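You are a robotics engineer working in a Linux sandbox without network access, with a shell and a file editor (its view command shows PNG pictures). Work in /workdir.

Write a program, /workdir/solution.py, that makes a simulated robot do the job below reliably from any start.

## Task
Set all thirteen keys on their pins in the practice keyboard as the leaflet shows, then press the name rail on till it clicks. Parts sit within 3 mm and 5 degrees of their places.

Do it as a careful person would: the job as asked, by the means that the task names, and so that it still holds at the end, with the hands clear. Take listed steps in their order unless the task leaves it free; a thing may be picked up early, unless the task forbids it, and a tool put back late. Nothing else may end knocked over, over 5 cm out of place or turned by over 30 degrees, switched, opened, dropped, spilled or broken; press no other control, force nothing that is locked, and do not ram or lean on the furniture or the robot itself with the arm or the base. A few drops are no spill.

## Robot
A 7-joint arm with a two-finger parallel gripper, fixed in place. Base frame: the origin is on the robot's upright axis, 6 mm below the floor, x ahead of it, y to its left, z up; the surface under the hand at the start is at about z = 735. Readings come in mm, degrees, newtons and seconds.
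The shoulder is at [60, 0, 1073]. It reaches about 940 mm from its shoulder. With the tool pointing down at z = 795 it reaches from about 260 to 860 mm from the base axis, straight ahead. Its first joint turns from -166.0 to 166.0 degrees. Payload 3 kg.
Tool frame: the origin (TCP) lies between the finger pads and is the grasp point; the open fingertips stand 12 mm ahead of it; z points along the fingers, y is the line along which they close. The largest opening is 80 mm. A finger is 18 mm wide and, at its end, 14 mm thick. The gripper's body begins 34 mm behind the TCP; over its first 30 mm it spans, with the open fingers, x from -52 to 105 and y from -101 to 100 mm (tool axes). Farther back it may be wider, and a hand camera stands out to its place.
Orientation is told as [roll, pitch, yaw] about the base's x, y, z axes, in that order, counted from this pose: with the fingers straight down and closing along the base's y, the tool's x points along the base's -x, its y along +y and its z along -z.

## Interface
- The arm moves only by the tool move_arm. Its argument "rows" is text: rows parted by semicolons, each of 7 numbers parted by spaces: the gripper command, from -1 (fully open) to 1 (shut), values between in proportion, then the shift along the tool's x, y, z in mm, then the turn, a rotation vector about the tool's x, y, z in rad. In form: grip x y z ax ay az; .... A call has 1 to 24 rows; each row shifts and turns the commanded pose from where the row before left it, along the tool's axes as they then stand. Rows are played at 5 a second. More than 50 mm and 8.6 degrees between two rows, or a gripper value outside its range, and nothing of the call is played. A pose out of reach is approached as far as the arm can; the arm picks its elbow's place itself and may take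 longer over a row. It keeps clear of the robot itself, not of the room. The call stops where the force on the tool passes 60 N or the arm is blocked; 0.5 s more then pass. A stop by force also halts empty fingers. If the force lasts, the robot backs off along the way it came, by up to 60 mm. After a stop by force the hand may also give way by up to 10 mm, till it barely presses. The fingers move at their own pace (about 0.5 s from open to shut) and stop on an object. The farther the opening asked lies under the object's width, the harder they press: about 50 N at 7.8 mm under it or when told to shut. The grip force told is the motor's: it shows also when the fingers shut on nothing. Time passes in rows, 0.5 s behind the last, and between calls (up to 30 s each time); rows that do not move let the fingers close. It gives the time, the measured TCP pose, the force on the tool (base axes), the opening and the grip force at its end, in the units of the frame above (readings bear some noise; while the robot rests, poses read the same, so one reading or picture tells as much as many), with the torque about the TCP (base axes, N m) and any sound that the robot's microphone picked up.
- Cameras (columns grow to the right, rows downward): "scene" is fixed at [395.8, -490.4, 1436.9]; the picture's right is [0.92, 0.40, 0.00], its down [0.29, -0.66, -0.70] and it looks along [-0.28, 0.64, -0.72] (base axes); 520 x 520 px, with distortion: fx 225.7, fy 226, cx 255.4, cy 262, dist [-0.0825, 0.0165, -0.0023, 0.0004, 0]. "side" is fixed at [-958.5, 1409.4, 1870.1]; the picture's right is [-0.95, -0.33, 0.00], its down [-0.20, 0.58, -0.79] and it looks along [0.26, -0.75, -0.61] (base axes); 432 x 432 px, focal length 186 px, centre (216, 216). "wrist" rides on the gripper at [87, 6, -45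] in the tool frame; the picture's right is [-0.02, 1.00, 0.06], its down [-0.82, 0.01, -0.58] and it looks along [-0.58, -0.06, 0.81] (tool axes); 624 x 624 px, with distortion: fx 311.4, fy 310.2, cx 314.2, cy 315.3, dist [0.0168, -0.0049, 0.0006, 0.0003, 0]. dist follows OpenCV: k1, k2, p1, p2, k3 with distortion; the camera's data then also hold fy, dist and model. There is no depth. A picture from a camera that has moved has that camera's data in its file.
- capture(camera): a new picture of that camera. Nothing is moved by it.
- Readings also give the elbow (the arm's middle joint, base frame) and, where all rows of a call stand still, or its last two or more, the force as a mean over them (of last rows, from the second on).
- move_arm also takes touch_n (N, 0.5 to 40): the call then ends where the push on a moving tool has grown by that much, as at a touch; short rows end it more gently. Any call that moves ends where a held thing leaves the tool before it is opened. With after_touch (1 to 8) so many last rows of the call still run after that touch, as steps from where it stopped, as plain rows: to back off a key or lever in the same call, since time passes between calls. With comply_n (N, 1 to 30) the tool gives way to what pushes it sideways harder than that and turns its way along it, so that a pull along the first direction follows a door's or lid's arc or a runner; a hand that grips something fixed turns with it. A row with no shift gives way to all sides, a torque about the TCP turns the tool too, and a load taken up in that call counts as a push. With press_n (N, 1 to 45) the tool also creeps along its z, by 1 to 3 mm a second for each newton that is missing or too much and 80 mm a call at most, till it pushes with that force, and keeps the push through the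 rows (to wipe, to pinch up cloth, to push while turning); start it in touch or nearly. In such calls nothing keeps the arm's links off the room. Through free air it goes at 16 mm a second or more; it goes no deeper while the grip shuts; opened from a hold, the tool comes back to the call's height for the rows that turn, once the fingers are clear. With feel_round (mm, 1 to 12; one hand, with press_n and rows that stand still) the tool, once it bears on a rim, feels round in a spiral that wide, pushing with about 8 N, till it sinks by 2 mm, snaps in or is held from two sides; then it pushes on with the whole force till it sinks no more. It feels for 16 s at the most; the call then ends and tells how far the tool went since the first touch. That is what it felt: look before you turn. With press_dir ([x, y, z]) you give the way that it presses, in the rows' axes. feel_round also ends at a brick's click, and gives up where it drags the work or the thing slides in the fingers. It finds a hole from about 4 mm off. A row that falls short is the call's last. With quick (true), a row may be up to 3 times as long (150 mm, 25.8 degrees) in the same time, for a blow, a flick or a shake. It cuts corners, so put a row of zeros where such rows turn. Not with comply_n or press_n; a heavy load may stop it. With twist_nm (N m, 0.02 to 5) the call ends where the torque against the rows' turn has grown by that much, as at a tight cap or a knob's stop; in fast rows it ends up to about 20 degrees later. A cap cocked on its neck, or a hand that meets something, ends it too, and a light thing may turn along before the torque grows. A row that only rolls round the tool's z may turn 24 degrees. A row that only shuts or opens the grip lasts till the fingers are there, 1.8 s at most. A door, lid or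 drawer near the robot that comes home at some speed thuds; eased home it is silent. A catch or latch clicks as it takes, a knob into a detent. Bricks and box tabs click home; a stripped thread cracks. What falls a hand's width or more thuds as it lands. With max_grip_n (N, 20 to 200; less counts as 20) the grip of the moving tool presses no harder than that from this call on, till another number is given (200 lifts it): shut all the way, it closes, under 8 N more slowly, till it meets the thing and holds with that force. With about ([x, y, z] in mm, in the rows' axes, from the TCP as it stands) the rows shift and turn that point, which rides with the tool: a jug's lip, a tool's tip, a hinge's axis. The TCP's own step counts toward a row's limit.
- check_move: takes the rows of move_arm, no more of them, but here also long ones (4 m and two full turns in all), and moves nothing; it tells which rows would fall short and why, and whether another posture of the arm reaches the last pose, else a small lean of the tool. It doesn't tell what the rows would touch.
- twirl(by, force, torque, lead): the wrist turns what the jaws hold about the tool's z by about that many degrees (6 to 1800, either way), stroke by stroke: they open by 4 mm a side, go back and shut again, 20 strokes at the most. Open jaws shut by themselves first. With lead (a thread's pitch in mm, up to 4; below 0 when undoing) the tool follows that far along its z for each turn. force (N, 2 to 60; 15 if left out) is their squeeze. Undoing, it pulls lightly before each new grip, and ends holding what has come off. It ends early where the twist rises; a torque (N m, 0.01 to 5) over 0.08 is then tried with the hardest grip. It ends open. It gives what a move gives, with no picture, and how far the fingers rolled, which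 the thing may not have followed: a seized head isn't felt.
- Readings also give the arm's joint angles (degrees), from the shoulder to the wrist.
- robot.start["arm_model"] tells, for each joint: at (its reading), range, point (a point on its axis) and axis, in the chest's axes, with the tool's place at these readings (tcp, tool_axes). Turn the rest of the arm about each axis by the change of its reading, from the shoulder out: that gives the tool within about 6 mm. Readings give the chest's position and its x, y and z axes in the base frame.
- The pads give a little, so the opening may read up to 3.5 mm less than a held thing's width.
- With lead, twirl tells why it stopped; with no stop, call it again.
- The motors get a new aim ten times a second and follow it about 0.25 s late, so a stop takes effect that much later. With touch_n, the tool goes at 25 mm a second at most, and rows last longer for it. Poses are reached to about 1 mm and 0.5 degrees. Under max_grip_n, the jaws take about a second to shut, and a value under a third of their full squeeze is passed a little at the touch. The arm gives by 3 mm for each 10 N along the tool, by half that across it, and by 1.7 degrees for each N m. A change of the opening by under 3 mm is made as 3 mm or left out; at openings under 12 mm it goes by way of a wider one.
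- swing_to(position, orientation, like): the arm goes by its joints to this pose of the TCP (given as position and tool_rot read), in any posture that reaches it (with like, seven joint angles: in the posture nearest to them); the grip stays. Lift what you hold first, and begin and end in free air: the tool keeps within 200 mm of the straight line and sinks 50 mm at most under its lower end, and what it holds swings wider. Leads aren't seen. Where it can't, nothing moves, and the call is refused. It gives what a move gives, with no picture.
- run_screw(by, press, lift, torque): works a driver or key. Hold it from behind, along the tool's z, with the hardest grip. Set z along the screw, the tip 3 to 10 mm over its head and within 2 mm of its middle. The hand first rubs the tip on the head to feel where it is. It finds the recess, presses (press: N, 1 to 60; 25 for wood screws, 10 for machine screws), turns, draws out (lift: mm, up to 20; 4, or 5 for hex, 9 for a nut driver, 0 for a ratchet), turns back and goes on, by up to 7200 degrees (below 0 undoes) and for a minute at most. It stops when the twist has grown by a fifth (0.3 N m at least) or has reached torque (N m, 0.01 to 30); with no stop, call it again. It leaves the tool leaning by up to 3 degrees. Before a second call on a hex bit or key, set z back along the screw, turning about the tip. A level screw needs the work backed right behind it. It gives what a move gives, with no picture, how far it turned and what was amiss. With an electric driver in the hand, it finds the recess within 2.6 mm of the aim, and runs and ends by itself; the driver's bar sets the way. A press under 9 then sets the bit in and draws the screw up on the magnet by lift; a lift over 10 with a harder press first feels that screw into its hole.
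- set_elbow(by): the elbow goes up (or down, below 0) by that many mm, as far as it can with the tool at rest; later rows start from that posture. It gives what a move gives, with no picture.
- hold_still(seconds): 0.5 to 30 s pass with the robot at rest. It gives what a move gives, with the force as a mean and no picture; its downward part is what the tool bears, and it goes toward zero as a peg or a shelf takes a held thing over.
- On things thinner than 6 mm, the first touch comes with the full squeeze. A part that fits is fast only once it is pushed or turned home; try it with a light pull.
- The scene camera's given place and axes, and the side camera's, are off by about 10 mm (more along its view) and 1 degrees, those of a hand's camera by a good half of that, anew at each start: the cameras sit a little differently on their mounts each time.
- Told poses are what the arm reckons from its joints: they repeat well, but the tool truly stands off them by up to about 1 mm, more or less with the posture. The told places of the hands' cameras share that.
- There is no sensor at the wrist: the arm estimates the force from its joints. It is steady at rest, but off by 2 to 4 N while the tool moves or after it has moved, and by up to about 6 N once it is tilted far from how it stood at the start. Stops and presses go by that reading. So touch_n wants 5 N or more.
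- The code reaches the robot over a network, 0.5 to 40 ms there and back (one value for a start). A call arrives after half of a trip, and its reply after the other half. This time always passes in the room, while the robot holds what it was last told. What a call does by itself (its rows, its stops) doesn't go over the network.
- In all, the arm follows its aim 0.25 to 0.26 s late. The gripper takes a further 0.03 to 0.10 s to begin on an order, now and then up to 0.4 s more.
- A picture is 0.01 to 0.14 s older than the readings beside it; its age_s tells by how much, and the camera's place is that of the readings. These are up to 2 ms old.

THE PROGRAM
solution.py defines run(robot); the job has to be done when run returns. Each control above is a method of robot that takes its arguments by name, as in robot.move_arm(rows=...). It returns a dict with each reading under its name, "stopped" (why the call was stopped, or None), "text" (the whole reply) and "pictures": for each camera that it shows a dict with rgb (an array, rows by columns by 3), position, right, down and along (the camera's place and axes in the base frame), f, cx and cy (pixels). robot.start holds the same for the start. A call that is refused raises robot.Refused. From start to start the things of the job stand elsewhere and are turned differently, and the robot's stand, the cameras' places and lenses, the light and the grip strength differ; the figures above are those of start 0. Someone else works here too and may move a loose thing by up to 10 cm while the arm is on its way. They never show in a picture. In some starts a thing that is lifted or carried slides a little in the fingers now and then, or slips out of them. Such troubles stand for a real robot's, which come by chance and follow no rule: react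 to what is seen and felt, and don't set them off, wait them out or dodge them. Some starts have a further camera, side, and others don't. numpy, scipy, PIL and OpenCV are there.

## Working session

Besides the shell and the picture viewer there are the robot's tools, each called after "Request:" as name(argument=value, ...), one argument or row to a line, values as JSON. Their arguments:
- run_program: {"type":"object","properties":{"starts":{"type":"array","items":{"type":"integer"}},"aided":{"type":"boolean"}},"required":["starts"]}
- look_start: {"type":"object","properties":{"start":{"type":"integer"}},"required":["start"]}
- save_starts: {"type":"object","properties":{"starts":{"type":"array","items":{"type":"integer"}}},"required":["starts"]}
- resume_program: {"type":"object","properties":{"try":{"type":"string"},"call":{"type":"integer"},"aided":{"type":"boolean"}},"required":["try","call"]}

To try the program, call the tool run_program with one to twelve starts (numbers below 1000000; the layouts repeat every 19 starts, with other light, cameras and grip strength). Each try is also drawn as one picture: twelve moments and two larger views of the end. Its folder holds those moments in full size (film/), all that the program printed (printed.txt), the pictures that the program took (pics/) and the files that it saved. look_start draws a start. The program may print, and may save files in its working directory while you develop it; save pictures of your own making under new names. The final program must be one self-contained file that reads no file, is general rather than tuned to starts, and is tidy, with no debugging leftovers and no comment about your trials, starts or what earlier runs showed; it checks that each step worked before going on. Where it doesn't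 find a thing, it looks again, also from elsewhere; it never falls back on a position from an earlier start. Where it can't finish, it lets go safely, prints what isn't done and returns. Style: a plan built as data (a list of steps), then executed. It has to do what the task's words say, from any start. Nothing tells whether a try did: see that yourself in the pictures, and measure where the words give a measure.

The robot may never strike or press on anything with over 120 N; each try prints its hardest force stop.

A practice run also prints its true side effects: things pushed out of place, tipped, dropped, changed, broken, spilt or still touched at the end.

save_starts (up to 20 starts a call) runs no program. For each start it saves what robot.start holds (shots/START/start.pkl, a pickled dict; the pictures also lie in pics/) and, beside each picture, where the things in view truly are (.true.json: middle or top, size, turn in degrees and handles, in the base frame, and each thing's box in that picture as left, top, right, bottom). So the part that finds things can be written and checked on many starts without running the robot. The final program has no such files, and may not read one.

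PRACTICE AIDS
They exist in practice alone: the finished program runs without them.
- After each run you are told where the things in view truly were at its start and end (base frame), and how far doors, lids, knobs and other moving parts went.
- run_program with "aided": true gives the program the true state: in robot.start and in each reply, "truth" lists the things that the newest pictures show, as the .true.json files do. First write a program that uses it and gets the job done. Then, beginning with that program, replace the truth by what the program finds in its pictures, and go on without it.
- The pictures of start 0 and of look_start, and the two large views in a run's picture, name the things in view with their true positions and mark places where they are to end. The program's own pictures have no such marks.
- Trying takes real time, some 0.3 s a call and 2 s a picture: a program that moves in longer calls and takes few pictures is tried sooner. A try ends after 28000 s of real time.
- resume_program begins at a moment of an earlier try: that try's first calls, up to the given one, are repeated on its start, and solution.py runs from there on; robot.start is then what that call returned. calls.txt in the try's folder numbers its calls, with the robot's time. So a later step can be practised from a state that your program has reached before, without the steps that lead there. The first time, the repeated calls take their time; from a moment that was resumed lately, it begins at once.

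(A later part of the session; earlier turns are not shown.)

View /workdir/all_wrist.png

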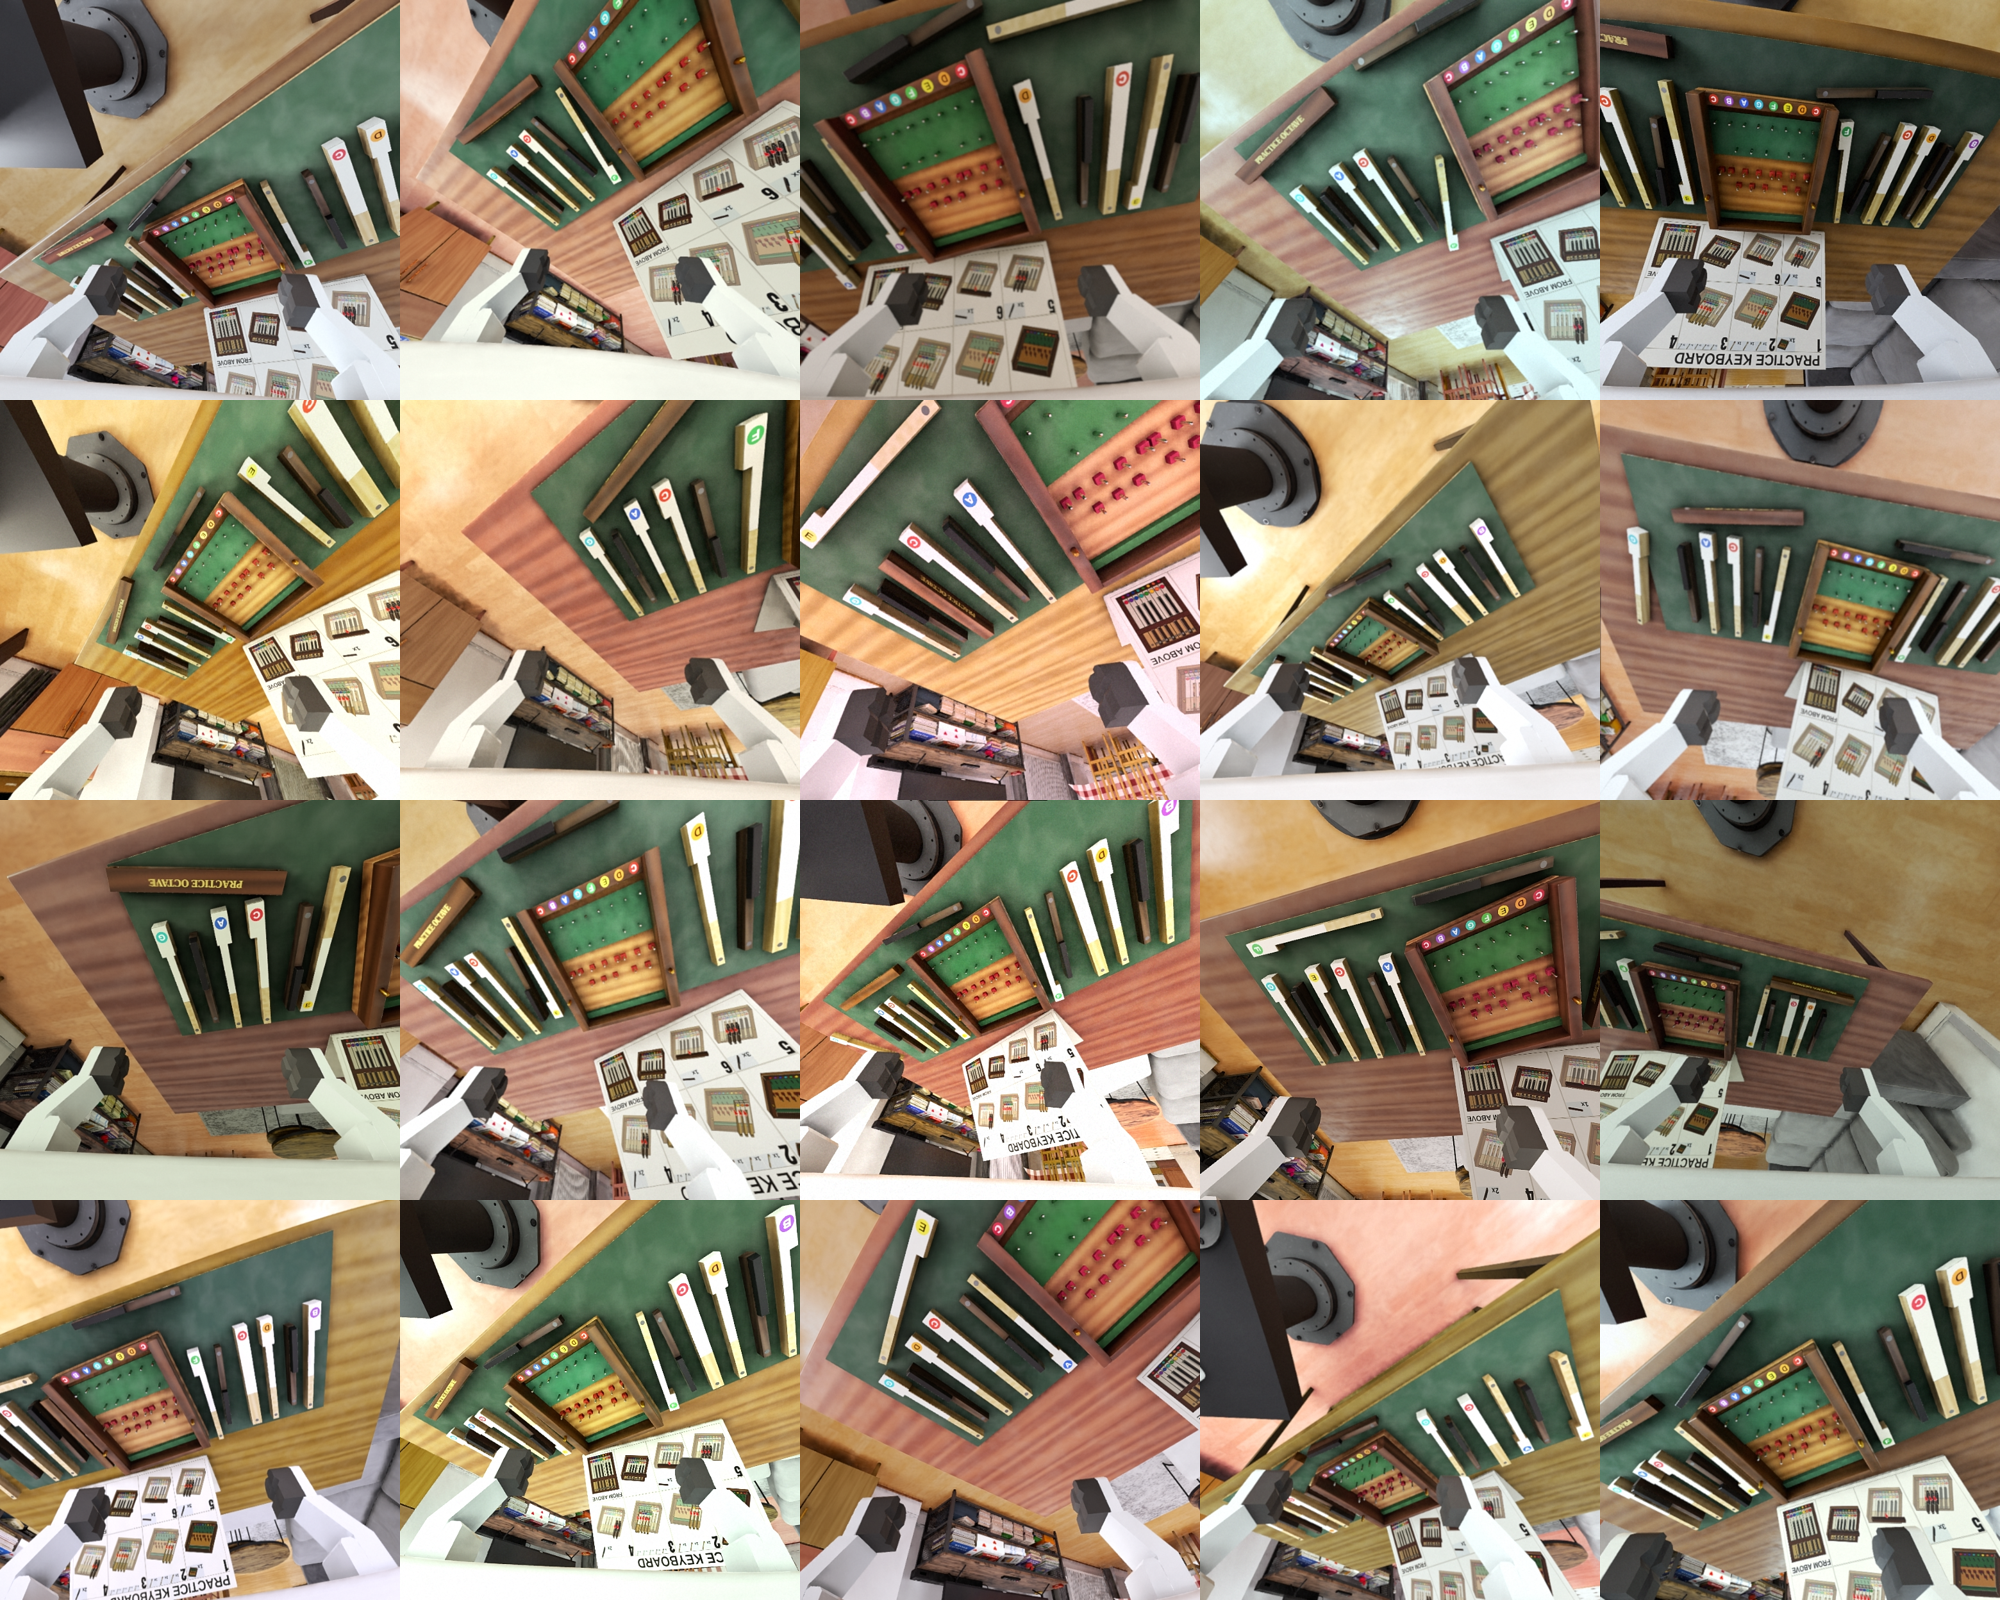

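View /workdir/all_scene.png

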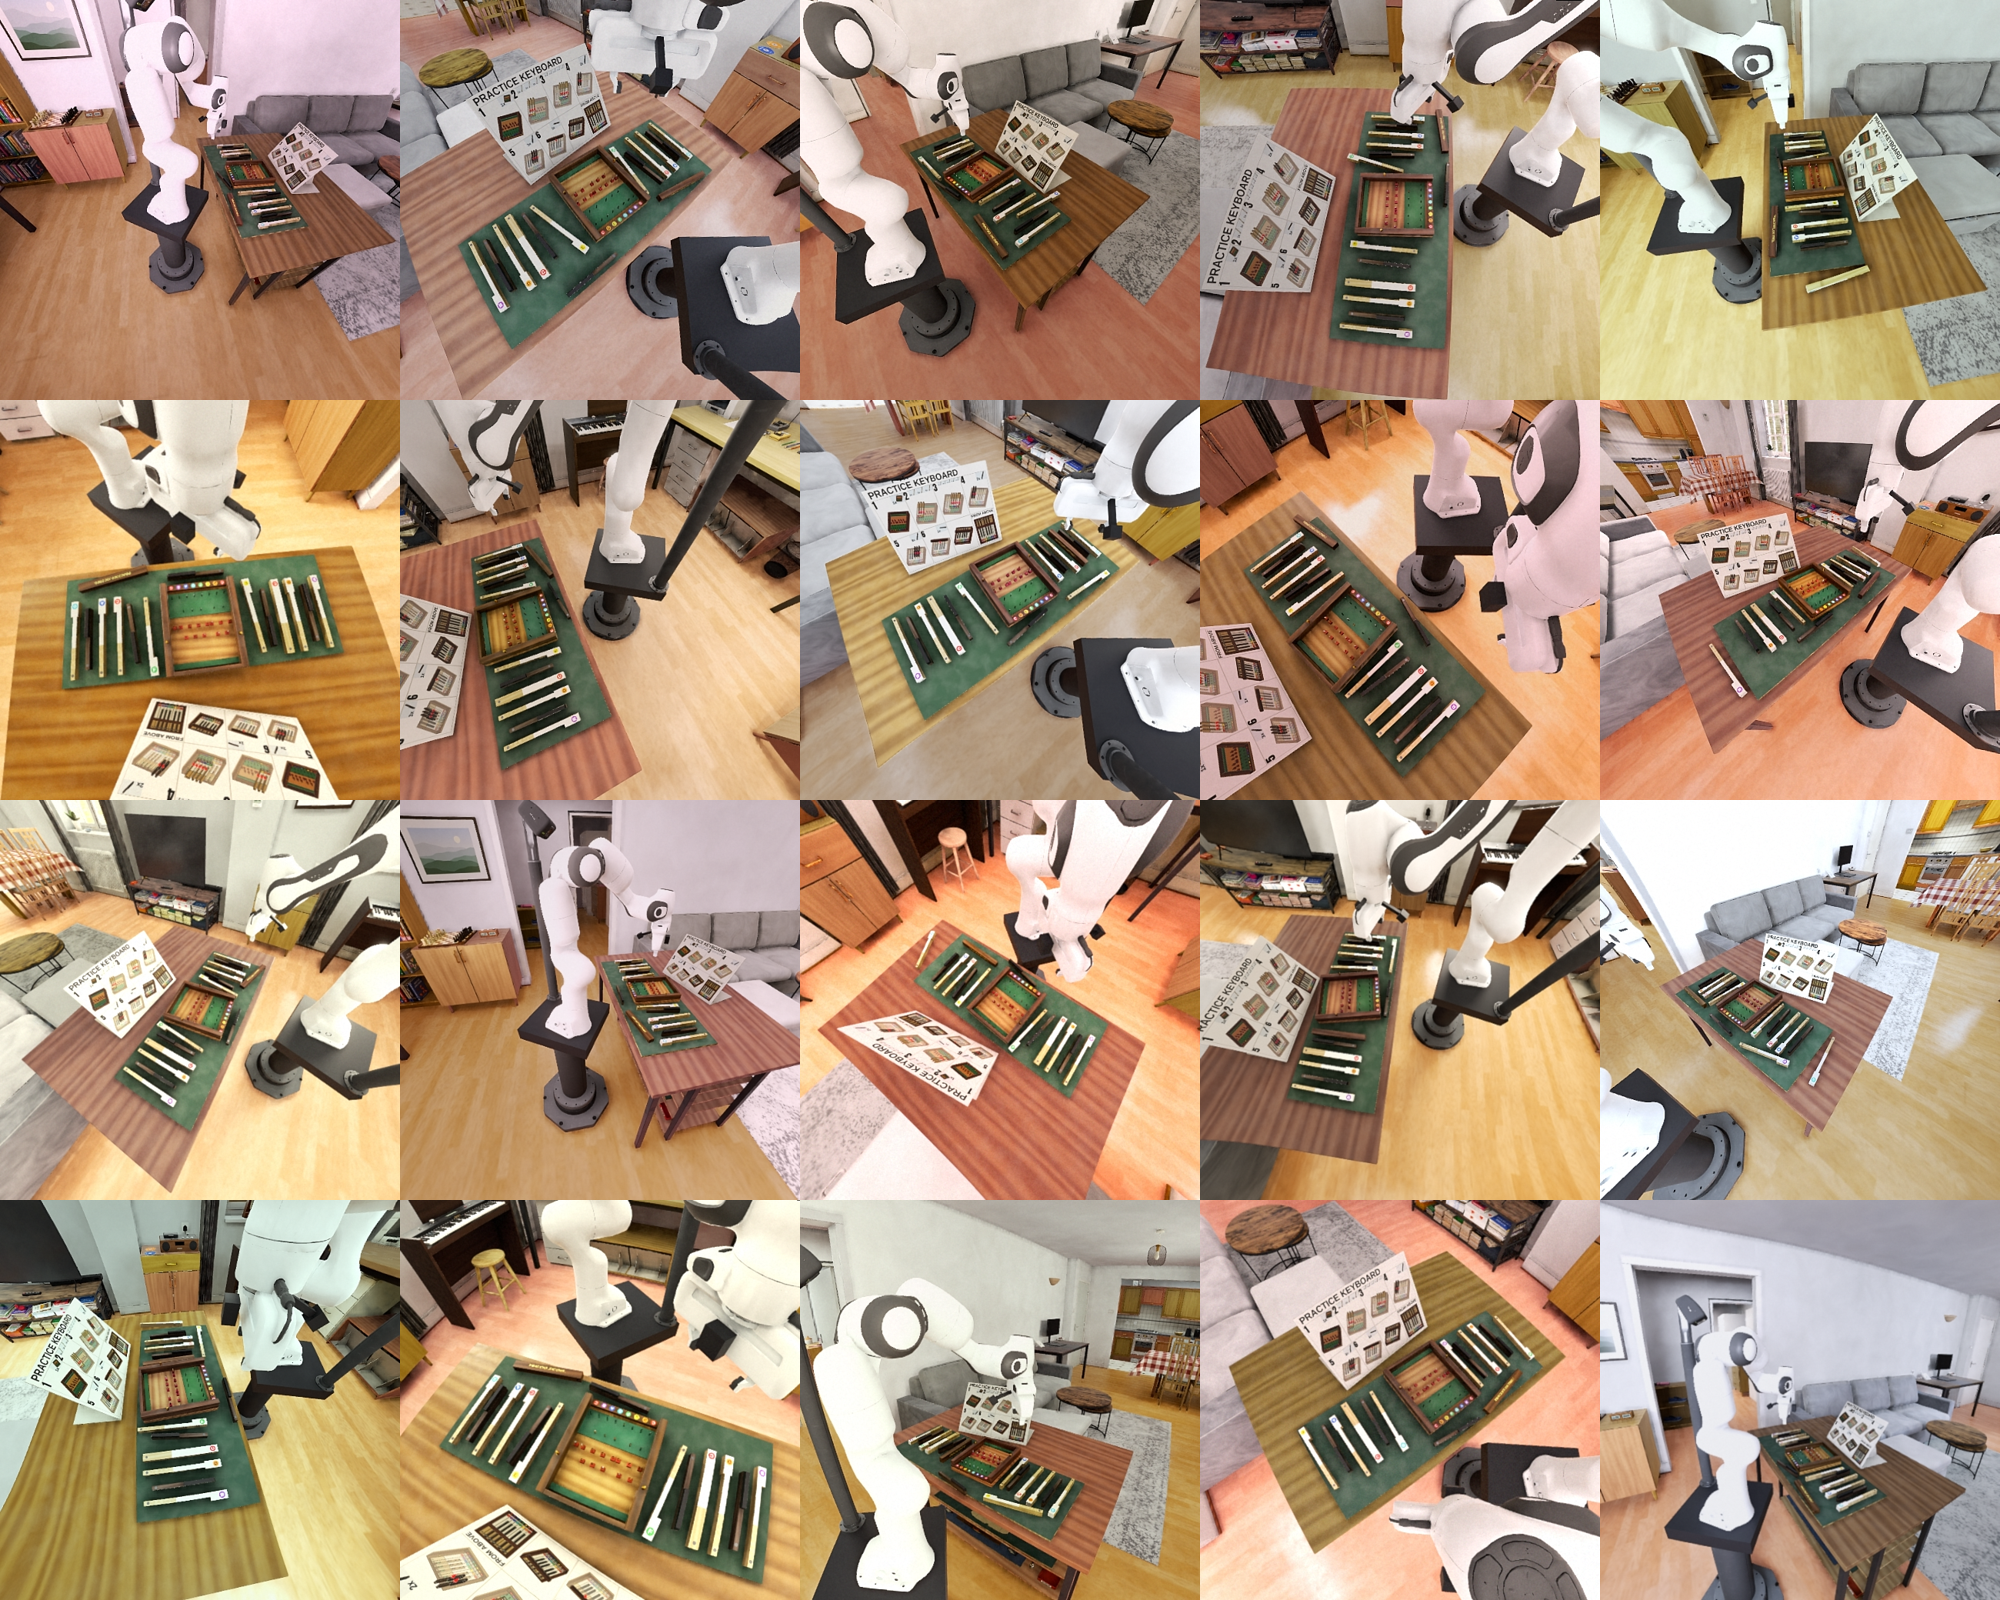

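```bash
cd /workdir; cat > survey.py <<'E'
import json,pickle,numpy as np,glob,sys
from PIL import Image
rng=[int(a) for a in sys.argv[1:]] or range(20)
for s in rng:
    th={}
    for c in ['scene','wrist','side']:
        try: t=json.load(open(f'shots/{s}/pics/000_{c}.true.json'))['things']
        except: continue
        for x in t:
            k=(x['name'],tuple(x.get('centre',x.get('top',[]))))
            th[k]=x
    st=pickle.load(open(f'shots/{s}/start.pkl','rb'))
    print('== start',s,st['position'],list(st['pictures']), len(th), 'wrist f',st['pictures']['wrist']['f'],st['pictures']['wrist']['rgb'].shape, 'scene',st['pictures']['scene']['position'],st['pictures']['scene']['f'],st['pictures']['scene']['rgb'].shape[0])
    B=[x for x in th.values() if 'frame' in x['name']][0]
    a=np.radians(B['yaw']);R=np.array([[np.cos(a),np.sin(a)],[-np.sin(a),np.cos(a)]])
    print('   frame',B['centre'],B['size'],B['yaw'],B['foot_top_z'], 'base in frame', (R@(-np.array(B['centre'][:2]))).round())
    L=[]
    for x in th.values():
        if x is B: continue
        p=R@(np.array(x['centre'][:2])-B['centre'][:2])
        L.append((p[0],f"{x['name'].replace(' dot key','').replace(' key','').replace('keyboard project ','')}({p[0]:.0f},{p[1]:.0f},{(x['yaw']-B['yaw']+180)%360-180:.0f}"+(f",T{x['tilt']}" if x['tilt'] else '')+(f",dz{x['foot_top_z'][0]-B['foot_top_z'][0]}" if abs(x['foot_top_z'][0]-B['foot_top_z'][0])>1 else '')+")"))
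    print('   ',' '.join(l[1] for l in sorted(L)))
E
python3 survey.py
```

```text
== start 0 [106.9, 429.9, 994.7] ['scene', 'wrist', 'side'] 16 wrist f 311.4 (624, 624, 3) scene [ 395.8 -490.4 1436.9] 225.7 520
   frame [342.0, 458.0, 777.0] [217.0, 260.0, 66.0] -59.0 [744.0, 810.0] base in frame [ 216. -529.]
    purple(-382,-18,4) sharp(-338,-15,4) orange(-293,-13,4) wide red(-247,-9,4) sharp(-202,-6,-176) green(-139,5,-180) board(7,-27,4,dz-9.0) sharp(38,-174,107) yellow(168,-6,-180) sharp(204,36,-176) red(256,25,4) name rail(271,-170,-180,T90) blue(305,28,4) sharp(347,32,4) teal(392,34,4)
== start 1 [392.2, 400.0, 1048.9] ['scene', 'wrist', 'side'] 16 wrist f 254.9 (624, 624, 3) scene [  55.9  500.  1262.5] 217.3 520
   frame [308.0, 473.0, 766.0] [214.0, 257.0, 65.0] -51.0 [733.0, 798.0] base in frame [ 174. -537.]
    purple(-415,-14,2) sharp(-371,-11,2) orange(-325,-10,2) wide red(-276,-9,2) sharp(-231,-7,4) yellow(-175,-24,17) sharp(-167,-193,-88) board(-18,-35,2,dz-9.0) green(136,3,172) sharp(192,-22,-172) red(240,7,2) name rail(254,-160,171) blue(289,8,2) sharp(334,10,2) teal(378,11,2)
== start 2 [432.4, 355.3, 993.4] ['scene', 'wrist', 'side'] 16 wrist f 287.6 (624, 624, 3) scene [ 224.6 -490.7 1435.5] 276.1 520
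   frame [473.0, 276.0, 777.0] [224.0, 269.0, 68.0] -72.0 [743.0, 811.0] base in frame [ 116. -535.]
    sharp(-356,59,-7) yellow(-309,53,172) wide red(-259,46,-7) green(-240,-145,-95) sharp(-212,41,-7) orange(-149,25,2) sharp(-34,-173,95) board(2,-22,-7,dz-9.0) purple(158,-3,175) sharp(225,-12,173) red(272,-19,-7) name rail(296,-198,168,T90) blue(333,61,169) sharp(369,-30,-7) teal(415,-37,-7)
== start 3 [422.3, 285.6, 1012.2] ['scene', 'wrist', 'side'] 16 wrist f 283.3 (624, 624, 3) scene [ 222.6  646.1 1425.9] 260.0 520
   frame [371.0, 478.0, 769.0] [214.0, 257.0, 65.0] -56.0 [737.0, 802.0] base in frame [ 189. -575.]
    purple(-406,51,-3) sharp(-361,49,-3) orange(-316,45,-3) wide red(-268,43,-3) sharp(-200,33,-6) yellow(-146,36,176) board(-11,-7,-3,dz-9.0) sharp(88,-184,-96) green(164,85,162) sharp(205,23,-180) red(250,13,-3) blue(300,10,-3) name rail(333,-177,4,T90) sharp(343,8,-3) teal(389,5,-3)
== start 4 [403.2, 165.4, 1066.9] ['scene', 'wrist', 'side'] 16 wrist f 314.0 (624, 624, 3) scene [ 401.5 -490.8 1426.3] 246.2 520
   frame [515.0, 127.0, 768.0] [226.0, 271.0, 69.0] -92.0 [734.0, 803.0] base in frame [ 145. -510.]
    purple(-392,-2,0) sharp(-347,-1,0) orange(-302,-2,0) wide red(-255,-2,0) sharp(-210,-6,173) sharp(-171,-161,-83) green(-157,4,8) board(0,-36,0,dz-9.0) yellow(162,-23,-180) sharp(197,8,174) name rail(254,-192,176,T90) red(255,-2,0) blue(304,-1,0) sharp(347,-1,0) teal(472,29,-80,T90,dz-16.0)
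== start 5 [201.3, 486.8, 1072.7] ['scene', 'wrist', 'side'] 16 wrist f 241.6 (624, 624, 3) scene [ 396.5  647.1 1435.3] 286.5 520
   frame [274.0, 562.0, 780.0] [229.0, 274.0, 70.0] -43.0 [745.0, 815.0] base in frame [ 183. -598.]
    purple(-391,-5,0) sharp(-346,-4,0) orange(-302,-5,0) wide red(-254,-5,0) sharp(-209,-3,-180) yellow(-169,-18,5) sharp(-0,-173,91) board(0,-37,0,dz-8.0) green(156,10,-178) sharp(209,-2,-173) red(255,-2,0) name rail(271,-190,-169,T90) blue(304,-2,0) sharp(347,-1,0) teal(391,-2,0)
== start 6 [489.7, 114.0, 1010.9] ['scene', 'wrist', 'side'] 15 wrist f 277.4 (624, 624, 3) scene [  51.3  643.1 1421.9] 236.2 520
   frame [379.0, 468.0, 765.0] [226.0, 271.0, 69.0] -57.0 [731.0, 800.0] base in frame [ 186. -573.]
    purple(-380,-3,1) sharp(-335,-0,1) orange(-290,-1,1) wide red(-243,0,1) sharp(-198,2,-179) yellow(-151,-14,-2) sharp(42,-186,100) green(166,3,-6) sharp(221,9,-179) red(266,10,1) name rail(276,-159,17) blue(314,10,1) sharp(358,12,1) teal(402,12,1)
== start 7 [397.1, 278.3, 993.8] ['scene', 'wrist', 'side'] 16 wrist f 345.3 (624, 624, 3) scene [  56.5  500.3 1266.3] 211.6 520
   frame [362.0, 449.0, 770.0] [219.0, 263.0, 67.0] -55.0 [736.0, 803.0] base in frame [ 160. -554.]
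    purple(-425,-14,3) sharp(-379,-11,3) orange(-330,-9,-177) wide red(-281,-8,3) sharp(-234,-10,-178) green(-167,-15,-175) sharp(-54,-166,98) board(-13,-30,3,dz-9.0) blue(166,23,0) sharp(205,15,3) yellow(246,-170,89) red(252,16,3) name rail(304,19,93) sharp(349,22,3) teal(395,22,3)
== start 8 [56.9, 555.5, 1070.8] ['scene', 'wrist', 'side'] 15 wrist f 290.0 (624, 624, 3) scene [ 219.9  645.1 1418. ] 287.6 520
   frame [397.0, 537.0, 761.0] [215.0, 258.0, 65.0] -42.0 [729.0, 794.0] base in frame [  64. -665.]
    purple(-369,34,-6) sharp(-326,30,-6) orange(-281,24,-6) wide red(-235,19,-6) sharp(-177,2,170) green(-136,9,-4) sharp(-133,-181,-111) yellow(175,-36,173) sharp(218,-40,171) red(265,-32,-6) blue(314,-36,-6) sharp(356,-40,-6) name rail(365,-196,4,T90) teal(400,-45,-6)
== start 9 [388.4, -25.9, 1076.5] ['scene', 'wrist', 'side'] 16 wrist f 317.0 (624, 624, 3) scene [ 226.3  492.7 1270. ] 204.7 520
   frame [541.0, 66.0, 771.0] [220.0, 264.0, 67.0] -103.0 [738.0, 805.0] base in frame [ 186. -512.]
    purple(-468,-107,10,dz-9.0) sharp(-352,-38,5) orange(-307,-35,5) wide red(-260,-31,5) sharp(-198,-34,-176) green(-156,-12,-176) sharp(-120,-169,94) board(-2,-43,5,dz-9.0) yellow(167,12,-180) sharp(205,-2,-175) red(249,15,5) name rail(253,-139,-167) blue(298,20,5) sharp(341,24,5) teal(449,47,-9,T10,dz-10.0)
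== start 10 [483.8, -36.8, 1008.4] ['scene', 'wrist', 'side'] 16 wrist f 326.1 (624, 624, 3) scene [ 225.7  643.5 1433.4] 212.3 520
   frame [517.0, 322.0, 776.0] [228.0, 274.0, 69.0] -70.0 [741.0, 811.0] base in frame [ 126. -596.]
    purple(-386,59,-7) sharp(-341,54,-7) orange(-295,47,-7) wide red(-247,41,-7) sharp(-201,36,173) green(-166,36,168) sharp(-28,-173,88) board(7,-25,-7,dz-8.0) yellow(178,-30,166) sharp(211,-22,165) red(270,-24,-7) blue(320,-30,-7) name rail(321,-196,158,T90) sharp(364,-35,-7) teal(409,-42,-7)
== start 11 [355.3, 376.6, 1023.3] ['scene', 'wrist', 'side'] 16 wrist f 254.1 (624, 624, 3) scene [ 395.7 -638.4 1434.9] 256.7 520
   frame [368.0, 406.0, 773.0] [215.0, 258.0, 66.0] -63.0 [740.0, 806.0] base in frame [ 195. -512.]
    purple(-424,-30,3) sharp(-378,-26,3) green(-334,-25,-177) wide red(-283,-22,3) sharp(-236,-19,3) orange(-181,-29,8) board(-17,-42,3,dz-8.0) sharp(9,-199,88) yellow(153,-21,177) sharp(184,-3,173) red(244,8,3) name rail(271,-163,16,T90) blue(295,11,3) sharp(340,14,3) teal(386,15,3)
== start 12 [185.6, 425.6, 1076.3] ['scene', 'wrist', 'side'] 16 wrist f 258.6 (624, 624, 3) scene [ 398.6  645.  1434.4] 213.8 520
   frame [302.0, 413.0, 779.0] [223.0, 267.0, 68.0] -56.0 [745.0, 812.0] base in frame [ 174. -481.]
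    purple(-374,-6,4) sharp(-330,-2,4) orange(-286,1,4) wide red(-240,4,4) sharp(-184,-3,175) green(-145,29,176) board(13,-13,4,dz-9.0) sharp(47,-169,82) yellow(172,32,-176) sharp(215,48,-171) red(260,39,4) name rail(280,-123,-179) blue(308,42,4) sharp(351,46,4) teal(520,36,28,dz-9.0)
== start 13 [435.2, 214.7, 1048.7] ['scene', 'wrist', 'side'] 16 wrist f 328.3 (624, 624, 3) scene [ 222.2  643.8 1425.1] 219.1 520
   frame [527.0, 354.0, 769.0] [226.0, 271.0, 69.0] -66.0 [734.0, 803.0] base in frame [ 109. -625.]
    purple(-394,93,-12) sharp(-349,85,-12) orange(-304,75,-12) wide red(-256,65,-12) sharp(-210,56,168) name rail(-174,41,80) sharp(-13,-172,80) board(-4,-19,-12,dz-8.0) blue(170,-12,-7) sharp(207,-18,173) green(244,-212,79) red(260,-40,-12) yellow(308,-50,-11) sharp(354,-58,-12) teal(398,-68,-12)
== start 14 [422.6, 282.3, 1080.3] ['scene', 'wrist', 'side'] 15 wrist f 265.6 (624, 624, 3) scene [ 229.3 -494.7 1435.7] 230.9 520
   frame [669.0, 22.0, 776.0] [221.0, 265.0, 67.0] -98.0 [742.0, 810.0] base in frame [ 115. -659.]
    sharp(-348,-8,0) orange(-304,-8,0) name rail(-299,-155,178) wide red(-257,-8,0) sharp(-202,-2,178) yellow(-168,-22,175) sharp(-21,-181,87) green(148,-12,1) sharp(196,6,5) red(247,-10,0) purple(253,-164,106) blue(295,-10,0) sharp(338,-9,0) teal(466,-25,8,dz-8.0)
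== start 15 [334.2, 404.7, 1087.0] ['scene', 'wrist', 'side'] 16 wrist f 313.2 (624, 624, 3) scene [ 400.7  642.3 1279.2] 206.7 520
   frame [499.0, 300.0, 783.0] [228.0, 273.0, 69.0] -72.0 [748.0, 817.0] base in frame [ 131. -567.]
    purple(-380,35,-4) sharp(-336,33,-4) orange(-292,30,-4) wide red(-246,26,-4) sharp(-189,20,171) green(-147,37,-5) sharp(-82,-191,86) board(3,-24,-4,dz-9.0) name rail(153,9,-91) sharp(197,-11,-4) red(255,-5,-4) yellow(266,-166,84) blue(302,-8,-4) sharp(346,-9,-4) teal(471,15,-10,dz-8.0)
== start 16 [132.8, 543.3, 1042.8] ['scene', 'wrist', 'side'] 16 wrist f 288.5 (624, 624, 3) scene [ 396.2  643.5 1276.6] 282.7 520
   frame [311.0, 515.0, 780.0] [226.0, 271.0, 69.0] -53.0 [746.0, 814.0] base in frame [ 224. -558.]
    purple(-385,2,1) sharp(-340,4,1) orange(-294,4,1) wide red(-246,4,1) sharp(-201,5,-179) green(-164,18,172) board(11,-27,1,dz-9.0) sharp(34,-173,85) yellow(182,23,178) sharp(208,17,174) red(267,9,1) name rail(273,-186,9,T90) blue(317,9,1) sharp(361,11,1) teal(406,10,1)
== start 17 [453.5, 300.6, 1055.6] ['scene', 'wrist', 'side'] 16 wrist f 336.5 (624, 624, 3) scene [ 222.3 -486.5 1432.1] 313.8 520
   frame [362.0, 465.0, 768.0] [220.0, 264.0, 67.0] -43.0 [734.0, 801.0] base in frame [  52. -587.]
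    purple(-439,17,-3) sharp(-391,15,-3) green(-344,11,-3) wide red(-294,9,-3) sharp(-234,17,-9) name rail(-184,-8,88) sharp(-39,-207,79) board(-28,-40,-3,dz-8.0) blue(150,-4,-180) sharp(182,-22,178) yellow(237,-176,-78) red(242,-23,-3) orange(293,-26,-3) sharp(339,-28,-3) teal(385,-32,-3)
== start 18 [-18.7, 409.9, 993.6] ['scene', 'wrist', 'side'] 16 wrist f 275.3 (624, 624, 3) scene [  55.2  500.4 1433.5] 267.2 520
   frame [345.0, 424.0, 778.0] [223.0, 268.0, 68.0] -48.0 [744.0, 812.0] base in frame [  84. -540.]
    yellow(-449,24,-179) sharp(-385,15,-1) blue(-343,-4,-180) wide red(-288,12,-1) sharp(-234,13,-5) teal(-193,-8,-6) sharp(-32,-181,82) board(-21,-27,-1,dz-9.0) purple(156,2,-180) sharp(190,-6,-178) name rail(208,-175,-172,T90) red(249,-0,-1) orange(300,-1,179) sharp(346,-1,-1) green(422,-36,-6)
== start 19 [192.0, 446.8, 1002.4] ['scene', 'wrist', 'side'] 16 wrist f 298.1 (624, 624, 3) scene [ 398.2 -635.9 1442.8] 278.4 520
   frame [342.0, 458.0, 777.0] [217.0, 260.0, 66.0] -59.0 [744.0, 810.0] base in frame [ 216. -529.]
    purple(-382,-19,4) sharp(-338,-15,4) orange(-293,-13,4) wide red(-247,-9,4) sharp(-203,-5,-176) green(-139,5,-179) board(7,-27,4,dz-9.0) sharp(38,-174,107) yellow(168,-6,-180) sharp(203,37,-176) red(256,25,4) name rail(271,-170,-180,T90) blue(305,28,4) sharp(347,32,4) teal(391,33,4)
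```

```bash
cd /workdir; mkdir -p dev; cat > dev/base.py <<'E'
import pickle
import numpy as np
import cv2
from scipy.spatial.transform import Rotation as Rot

DOWN = np.diag([-1.0, 1.0, -1.0])
def rz(d): return Rot.from_euler('z', d, degrees=True).as_matrix()
def ry(d): return Rot.from_euler('y', d, degrees=True).as_matrix()
def rx(d): return Rot.from_euler('x', d, degrees=True).as_matrix()

class Arm:
    def __init__(s, robot):
        s.r = robot; s.last = robot.start; s.grip = -1.0; s.n = 0
        s.sync()
    def meas(s):
        return np.array(s.last['position'], float), Rot.from_euler('xyz', s.last['tool_rot'], degrees=True).as_matrix() @ DOWN
    def sync(s):
        s.p, s.R = s.meas()
    def rows(s, p, R, step=45., turn=8.):
        p = np.array(p, float)
        rv = Rot.from_matrix(s.R.T @ R).as_rotvec()
        n = int(max(1, np.ceil(np.linalg.norm(p - s.p) / step), np.ceil(np.degrees(np.linalg.norm(rv)) / turn)))
        out = []; Rc = s.R
        for i in range(n):
            d = Rc.T @ (p - s.p) / n
            out.append(' '.join('%.5f' % v for v in [s.grip, *d, *(rv / n)]))
            Rc = Rc @ Rot.from_rotvec(rv / n).as_matrix()
        return out
    def go(s, p, R=None, step=45., turn=8., tail=0, quiet=False, **kw):
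        R = s.R if R is None else R
        rows = s.rows(p, R, step, turn) + ['%f 0 0 0 0 0 0' % s.grip] * tail
        for i in range(0, len(rows), 24):
            s.last = s.r.move_arm(rows=';'.join(rows[i:i + 24]), **kw)
            if s.last['stopped']:
                print('STOP', s.last['stopped']); s.sync(); break
        else:
            s.p, s.R = np.array(p, float), R
        if not quiet: s.show(p, R)
        return s.last
    def show(s, p=None, R=None):
        pm, Rm = s.meas(); l = s.last
        e = '' if p is None else 'err %s %s' % ((pm - p).round(1), np.degrees(Rot.from_matrix(Rm @ R.T).as_rotvec()).round(2))
        print('t%.1f' % l['time'], l['position'], l['tool_rot'], e, 'F', l['force'], 'T', l['torque'], 'op', l['opening'], l['gripper_force'], 'J', l['joint angles'], l.get('sound', ''))
    def open(s, mm, **kw):
        s.grip = float(np.clip(1 - mm / 40., -1, 1))
        s.last = s.r.move_arm(rows='%f 0 0 0 0 0 0' % s.grip, **kw); s.show()
        return s.last
    def snap(s, name=None, cam='wrist'):
        o = s.r.capture(camera=cam)
        d = dict(o['pictures'][cam]); d['tcp'], d['R'] = s.meas(); d['truth'] = o.get('truth'); d['opening'] = s.last['opening']
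        pickle.dump(d, open('%s.pkl' % (name or 'p%02d' % s.n), 'wb')); s.n += 1
        return d
E
cat > dev/e1.py <<'E'
def run(robot):
    a = Arm(robot)
    print(robot.start.keys())
    T = robot.start['truth']
    print(T)
    T = T['things'] if isinstance(T, dict) else T
    F = [t for t in T if t['name'] == 'key frame'][0]
    c = np.array(F['centre']); c[2] = F['foot_top_z'][0]
    RF = rz(F['yaw'])
    R = rz(F['yaw'] + 90) @ DOWN
    w = robot.start['pictures']['wrist']
    pm, Rm = a.meas()
    camoff = Rm.T @ (w['position'] - pm)
    def cam_at(p, R): a.go(c + RF @ np.array(p, float) - R @ camoff, R)
    cam_at([0, -150, 300], R)
    print(a.last['text'], a.last.keys(), list(a.last['pictures']))
    a.snap()
    cam_at([0, -130, 170], R); a.snap()
    cam_at([0, -60, 150], R); a.snap()
    Rd = RF @ rx(-30) @ rz(90) @ DOWN
    cam_at([0, -30, 280], Rd); a.snap()
    cam_at([0, -50, 200], Rd); a.snap()
    cam_at([-270, -30, 280], Rd); a.snap()
    cam_at([270, -30, 280], Rd); a.snap()
    Ru = RF @ rx(20) @ rz(90) @ DOWN
    cam_at([0, 0, 330], Ru); a.snap()
    cam_at([-90, 60, 280], Ru); a.snap()
    cam_at([90, 60, 280], Ru); a.snap()
    cam_at([0, -150, 300], R)
    Rs = RF @ rz(0) @ DOWN
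    cam_at([-150, -20, 170], Rs); a.snap()
    cam_at([-80, 30, 150], Rs); a.snap()
    o = robot.capture(camera='scene'); print(o['text'], o.keys())
E
cat dev/base.py dev/e1.py > solution.py
```

```text
(no output)
```

Request:
run_program(
  starts=[0],
  aided=true,
)

```text
start 0: the program ran to its end; ended at 25 s after 26 calls; force stops 0; side effects: none; picture: runs/002_start0/film.png
truly, at the start (base frame, mm): key frame middle [342.0, 458.0, 777.0], turned -59.0 degrees; red dot key middle [495.0, 251.0, 754.0], turned -55.0 degrees; orange dot key middle [180.0, 703.0, 754.0], turned -55.0 degrees; yellow dot key middle [423.0, 311.0, 754.0], turned 121.0 degrees; green dot key middle [275.0, 580.0, 754.0], turned 121.0 degrees; teal dot key middle [573.0, 140.0, 754.0], turned -55.0 degrees; blue dot key middle [523.0, 211.0, 754.0], turned -55.0 degrees; purple dot key middle [130.0, 776.0, 754.0], turned -55.0 degrees; wide red dot key middle [207.0, 665.0, 754.0], turned -55.0 degrees; sharp key middle [233.0, 628.0, 760.0], turned 125.0 degrees; sharp key middle [478.0, 302.0, 760.0], turned 125.0 degrees; sharp key middle [155.0, 740.0, 760.0], turned -55.0 degrees; sharp key middle [548.0, 177.0, 760.0], turned -55.0 degrees; sharp key middle [212.0, 336.0, 760.0], turned 48.0 degrees; name rail middle [336.0, 138.0, 754.0], turned 121.0 degrees; keyboard project board middle [322.0, 438.0, 740.0], turned -55.0 degrees
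truly, at the end (base frame, mm): key frame middle [342.0, 458.0, 777.0], turned -59.0 degrees; red dot key middle [495.0, 251.0, 754.0], turned -55.0 degrees; orange dot key middle [180.0, 703.0, 754.0], turned -55.0 degrees; yellow dot key middle [423.0, 311.0, 754.0], turned 121.0 degrees; green dot key middle [275.0, 580.0, 754.0], turned 121.0 degrees; teal dot key middle [573.0, 140.0, 754.0], turned -55.0 degrees; blue dot key middle [523.0, 211.0, 754.0], turned -55.0 degrees; purple dot key middle [130.0, 776.0, 754.0], turned -55.0 degrees; wide red dot key middle [207.0, 665.0, 754.0], turned -55.0 degrees; sharp key middle [233.0, 628.0, 760.0], turned 125.0 degrees; sharp key middle [478.0, 302.0, 760.0], turned 125.0 degrees; sharp key middle [155.0, 740.0, 760.0], turned -55.0 degrees; sharp key middle [548.0, 177.0, 760.0], turned -55.0 degrees; sharp key middle [212.0, 336.0, 760.0], turned 48.0 degrees; name rail middle [336.0, 138.0, 754.0], turned 121.0 degrees; keyboard project board middle [322.0, 438.0, 740.0], turned -55.0 degrees
'time', 'position', 'tool_rot', 'force', 'torque', 'opening', 'gripper_force', 'joint angles', 'elbow', "joints allow a turn about the tool's z of", 'chest position', 'chest axes', 'truth', 'pictures']) []
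t2.9 [308.1, 431.7, 867.5] [0.0, 0.1, 31.2] err [ 0.3  0.7 -0.4] [-0.05  0.09  0.2 ] F [-0.7, -1.0, 0.5] T [-0.03, 0.03, -0.12] op 80.1 0.1 J [63.6, 11.9, -3.3, 137.9, 1.5, 30.2, 27.8] 
t3.9 [367.6, 467.5, 847.3] [0.0, 0.2, 31.2] err [-0.2  0.4 -0.6] [-0.1   0.17  0.2 ] F [-0.9, -0.9, 1.2] T [0.06, 0.01, 0.08] op 80.1 0.0 J [63.0, 22.5, -6.1, 125.1, 4.5, 32.8, 22.3] 
t5.2 [364.0, 465.4, 940.2] [-0.1, 29.7, 31.1] err [ 0.2  0.7 -0.5] [ 0.08 -0.3   0.15] F [0.3, -0.1, -1.6] T [0.13, 0.25, -0.13] op 80.1 0.1 J [55.7, 26.1, -2.9, 99.9, 11.8, 82.2, 17.1] 
t6.1 [347.2, 454.7, 860.8] [-0.1, 29.9, 31.1] err [0.5 0.3 0.1] [-0.02 -0.13  0.15] F [-0.6, -0.6, -0.3] T [0.23, 0.14, -0.2] op 80.1 0.0 J [55.6, 30.3, -1.7, 106.2, 12.6, 71.9, 15.8] 
t8.9 [225.1, 696.9, 940.3] [-0.1, 29.8, 31.1] err [ 0.3  0.8 -0.4] [ 0.03 -0.22  0.15] F [-0.1, -0.3, -1.0] T [0.11, 0.25, -0.01] op 80.1 0.0 J [68.8, 62.2, 5.4, 39.3, 14.7, 101.4, 41.2] 
t12.7 [503.1, 235.5, 939.9] [-0.1, 29.8, 31.1] err [ 0.2  2.3 -0.8] [ 0.03 -0.22  0.15] F [0.1, 0.0, 0.8] T [0.09, 0.17, -0.17] op 80.1 0.2 J [42.2, 19.4, -14.7, 110.9, 2.7, 80.1, -5.3] 
t14.7 [426.8, 506.1, 1060.0] [0.2, -19.9, 31.2] err [-1.5  2.7 -0.4] [0.11 0.18 0.27] F [-0.7, -0.6, 0.6] T [0.11, 0.08, -0.21] op 80.1 0.0 J [57.8, 5.9, -2.6, 118.7, -12.4, 37.8, 32.6] 
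t16.6 [434.0, 611.8, 1010.1] [0.1, -19.9, 31.1] err [ 0.6  0.4 -0.3] [0.03 0.13 0.13] F [-0.4, -1.1, 0.7] T [0.07, 0.09, -0.05] op 80.1 0.1 J [63.0, 24.7, -3.5, 99.2, -12.6, 39.3, 37.4] 
t18.7 [525.4, 459.2, 1009.7] [0.0, -19.8, 31.1] err [-0.7  2.  -0.7] [-0.1   0.17  0.1 ] F [-0.7, -0.3, 0.6] T [-0.08, -0.03, -0.05] op 80.1 0.1 J [49.5, 13.9, -4.6, 116.2, -7.1, 30.9, 19.6] 
t21.2 [291.8, 421.9, 997.9] [0.0, 0.1, 30.9] err [ 1.1  1.2 -0. ] [-0.05  0.09 -0.1 ] F [0.3, 0.7, -0.4] T [-0.03, 0.13, -0.02] op 80.1 0.0 J [56.5, -5.8, 4.7, 137.0, 0.7, 48.9, 29.8] 
t24.3 [288.1, 500.3, 868.5] [0.0, 0.0, -59.0] err [0.5 1.3 0.6] [0. 0. 0.] F [0.8, 0.9, 0.5] T [0.01, 0.28, -0.11] op 80.1 0.1 J [80.6, 19.0, -14.8, 127.4, 8.5, 34.5, 118.6] 
t25.2 [367.1, 466.2, 848.1] [-0.1, 0.1, -58.8] err [0.6 1.4 0.2] [0.03 0.14 0.2 ] F [-1.5, 0.8, 1.4] T [-0.04, -0.08, 0.0] op 80.1 0.1 J [72.3, 22.9, -15.3, 125.4, 11.0, 33.0, 107.8] 
taken dict_keys(['stopped', 'text', 'taken', 'truth', 'pictures'])
```

```bash
cd /workdir; ls runs/002_start0 runs/002_start0/*/; cat runs/002_start0/printed.txt | head -20 | cut -c1-1500; cat runs/002_start0/calls.txt | head -5 | cut -c1-300
```

```text
runs/002_start0:
calls.txt
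film
film.png
p00.pkl
p01.pkl
p02.pkl
p03.pkl
p04.pkl
p05.pkl
p06.pkl
p07.pkl
p08.pkl
p09.pkl
p10.pkl
p11.pkl
pics
printed.txt
solution.py

runs/002_start0/film/:
00_0s.png
01_5s.png
02_5s.png
03_13s.png
04_13s.png
05_19s.png
06_19s.png
07_24s.png
08_24s.png
09_25s.png
10_25s.png
11_25s.png

runs/002_start0/pics/:
000_scene.json
000_scene.png
000_side.json
000_side.png
000_wrist.json
000_wrist.png
002_wrist.json
002_wrist.png
004_wrist.json
004_wrist.png
006_wrist.json
006_wrist.png
009_wrist.json
009_wrist.png
011_wrist.json
011_wrist.png
013_wrist.json
013_wrist.png
016_wrist.json
016_wrist.png
018_wrist.json
018_wrist.png
020_wrist.json
020_wrist.png
023_wrist.json
023_wrist.png
027_wrist.json
027_wrist.png
029_wrist.json
029_wrist.png
030_scene.json
030_scene.png
dict_keys(['stopped', 'text', 'time', 'position', 'tool_rot', 'force', 'torque', 'opening', 'gripper_force', 'joint angles', 'elbow', 'chest position', 'chest axes', 'truth', 'pictures', 'arm_model'])
[{'name': 'key frame', 'centre': [342.0, 458.0, 777.0], 'size': [217.0, 260.0, 66.0], 'yaw': -59.0, 'tilt': 0, 'foot_top_z': [744.0, 810.0]}, {'name': 'red dot key', 'centre': [495.0, 251.0, 754.0], 'size': [21.0, 226.0, 21.0], 'yaw': -55.0, 'tilt': 0, 'foot_top_z': [744.0, 765.0]}, {'name': 'orange dot key', 'centre': [180.0, 703.0, 754.0], 'size': [21.0, 226.0, 21.0], 'yaw': -55.0, 'tilt': 0, 'foot_top_z': [744.0, 765.0]}, {'name': 'yellow dot key', 'centre': [423.0, 311.0, 754.0], 'size': [21.0, 226.0, 21.0], 'yaw': 121.0, 'tilt': 0, 'foot_top_z': [744.0, 765.0]}, {'name': 'green dot key', 'centre': [275.0, 580.0, 754.0], 'size': [21.0, 226.0, 21.0], 'yaw': 121.0, 'tilt': 0, 'foot_top_z': [744.0, 765.0]}, {'name': 'teal dot key', 'centre': [573.0, 140.0, 754.0], 'size': [21.0, 226.0, 21.0], 'yaw': -55.0, 'tilt':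 0, 'foot_top_z': [744.0, 765.0]}, {'name': 'blue dot key', 'centre': [523.0, 211.0, 754.0], 'size': [21.0, 226.0, 21.0], 'yaw': -55.0, 'tilt': 0, 'foot_top_z': [744.0, 765.0]}, {'name': 'purple dot key', 'centre': [130.0, 776.0, 754.0], 'size': [21.0, 226.0, 21.0], 'yaw': -55.0, 'tilt': 0, 'foot_top_z': [744.0, 765.0]}, {'name': 'wide red dot key', 'centre': [207.0, 665.0, 754.0], 'size': [21.0, 226.0, 21.0], 'yaw': -55.0, 'tilt': 0, 'foot_top_z': [744.0, 765.0]}, {'name': 'sharp key', 'centre': [233.0, 628.0, 760.0], 'size': [11.0, 177.0, 32.0], 'yaw': 125.0, 'tilt': 0, 'foot_top_z': [744.0, 776.0]}, {'name': 'sharp key', 'centre': [478.0, 302.0, 760.0], 'size': [
t1.8 [290.8, 421.0, 997.7] [0.1, 0.0, 31.3] err [ 0.1  0.3 -0.2] [0.09 0.05 0.3 ] F [0.6, -0.2, 0.2] T [0.1, 0.23, 0.09] op 80.1 0.1 J [65.6, -6.0, -4.3, 137.3, -0.5, 48.7, 30.4] 
time: 1.8
position: [290.8, 421.0, 997.7]
tool_rot: [0.1, 0.0, 31.3]
force: [0.6, -0.2, 0.2]
torque: [0.1, 0.23, 0.09]
opening: 80.1
gripper_force: 0.1
joint angles: [65.6, -6.0, -4.3, 137.3, -0.5, 48.7, 30.4]
elbow: [86.0, 42.0, 1395.9]
joints allow a turn about the tool's z of: [90.0, -240.0]
chest position: [0.2, -0.2, 1073.1]
chest axes: [[1.0, -0.0001, 0.0], [0.0001, 1.0, 0.0], [0.0, 0.0, 1.0]] dict_keys(['stopped', 'text', 'time', 'position', 'tool_rot', 'force', 'torque', 'opening', 'gripper_force', 'joint angles', 'elbow', "joints allow a turn about the tool's z of", 'chest position', 'chest axes', 'truth', 'pictures']) []
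t2.9 [308.1, 431.7, 867.5] [0.0, 0.1, 31.2] err [ 0.3  0.7 -0.4] [-0.05  0.09  0.2 ] F [-0.7, -1.0, 0.5] T [-0.03, 0.03, -0.12] op 80.1 0.1 J [63.6, 11.9, -3.3, 137.9, 1.5, 30.2, 27.8] 
t3.9 [367.6, 467.5, 847.3] [0.0, 0.2, 31.2] err [-0.2  0.4 -0.6] [-0.1   0.17  0.2 ] F [-0.9, -0.9, 1.2] T [0.06, 0.01, 0.08] op 80.1 0.0 J [63.0, 22.5, -6.1, 125.1, 4.5, 32.8, 22.3] 
t5.2 [364.0, 465.4, 940.2] [-0.1, 29.7, 31.1] err [ 0.2  0.7 -0.5] [ 0.08 -0.3   0.15] F [0.3, -0.1, -1.6] T [0.13, 0.25, -0.13] op 80.1 0.1 J [55.7, 26.1, -2.9, 99.9, 11.8, 82.2, 17.1] 
t6.1 [347.2, 454.7, 860.8] [-0.1, 29.9, 31.1] err [0.5 0.3 0.1] [-0.02 -0.13  0.15] F [-0.6, -0.6, -0.3] T [0.23, 0.14, -0.2] op 80.1 0.0 J [55.6, 30.3, -1.7, 106.2, 12.6, 71.9, 15.8] 
t8.9 [225.1, 696.9, 940.3] [-0.1, 29.8, 31.1] err [ 0.3  0.8 -0.4] [ 0.03 -0.22  0.15] F [-0.1, -0.3, -1.0] T [0.11, 0.25, -0.01] op 80.1 0.0 J [68.8, 62.2, 5.4, 39.3, 14.7, 101.4, 41.2] 
1 1.8 s move_arm
2 1.8 s capture
3 2.9 s move_arm
4 2.9 s capture
5 3.9 s move_arm
```

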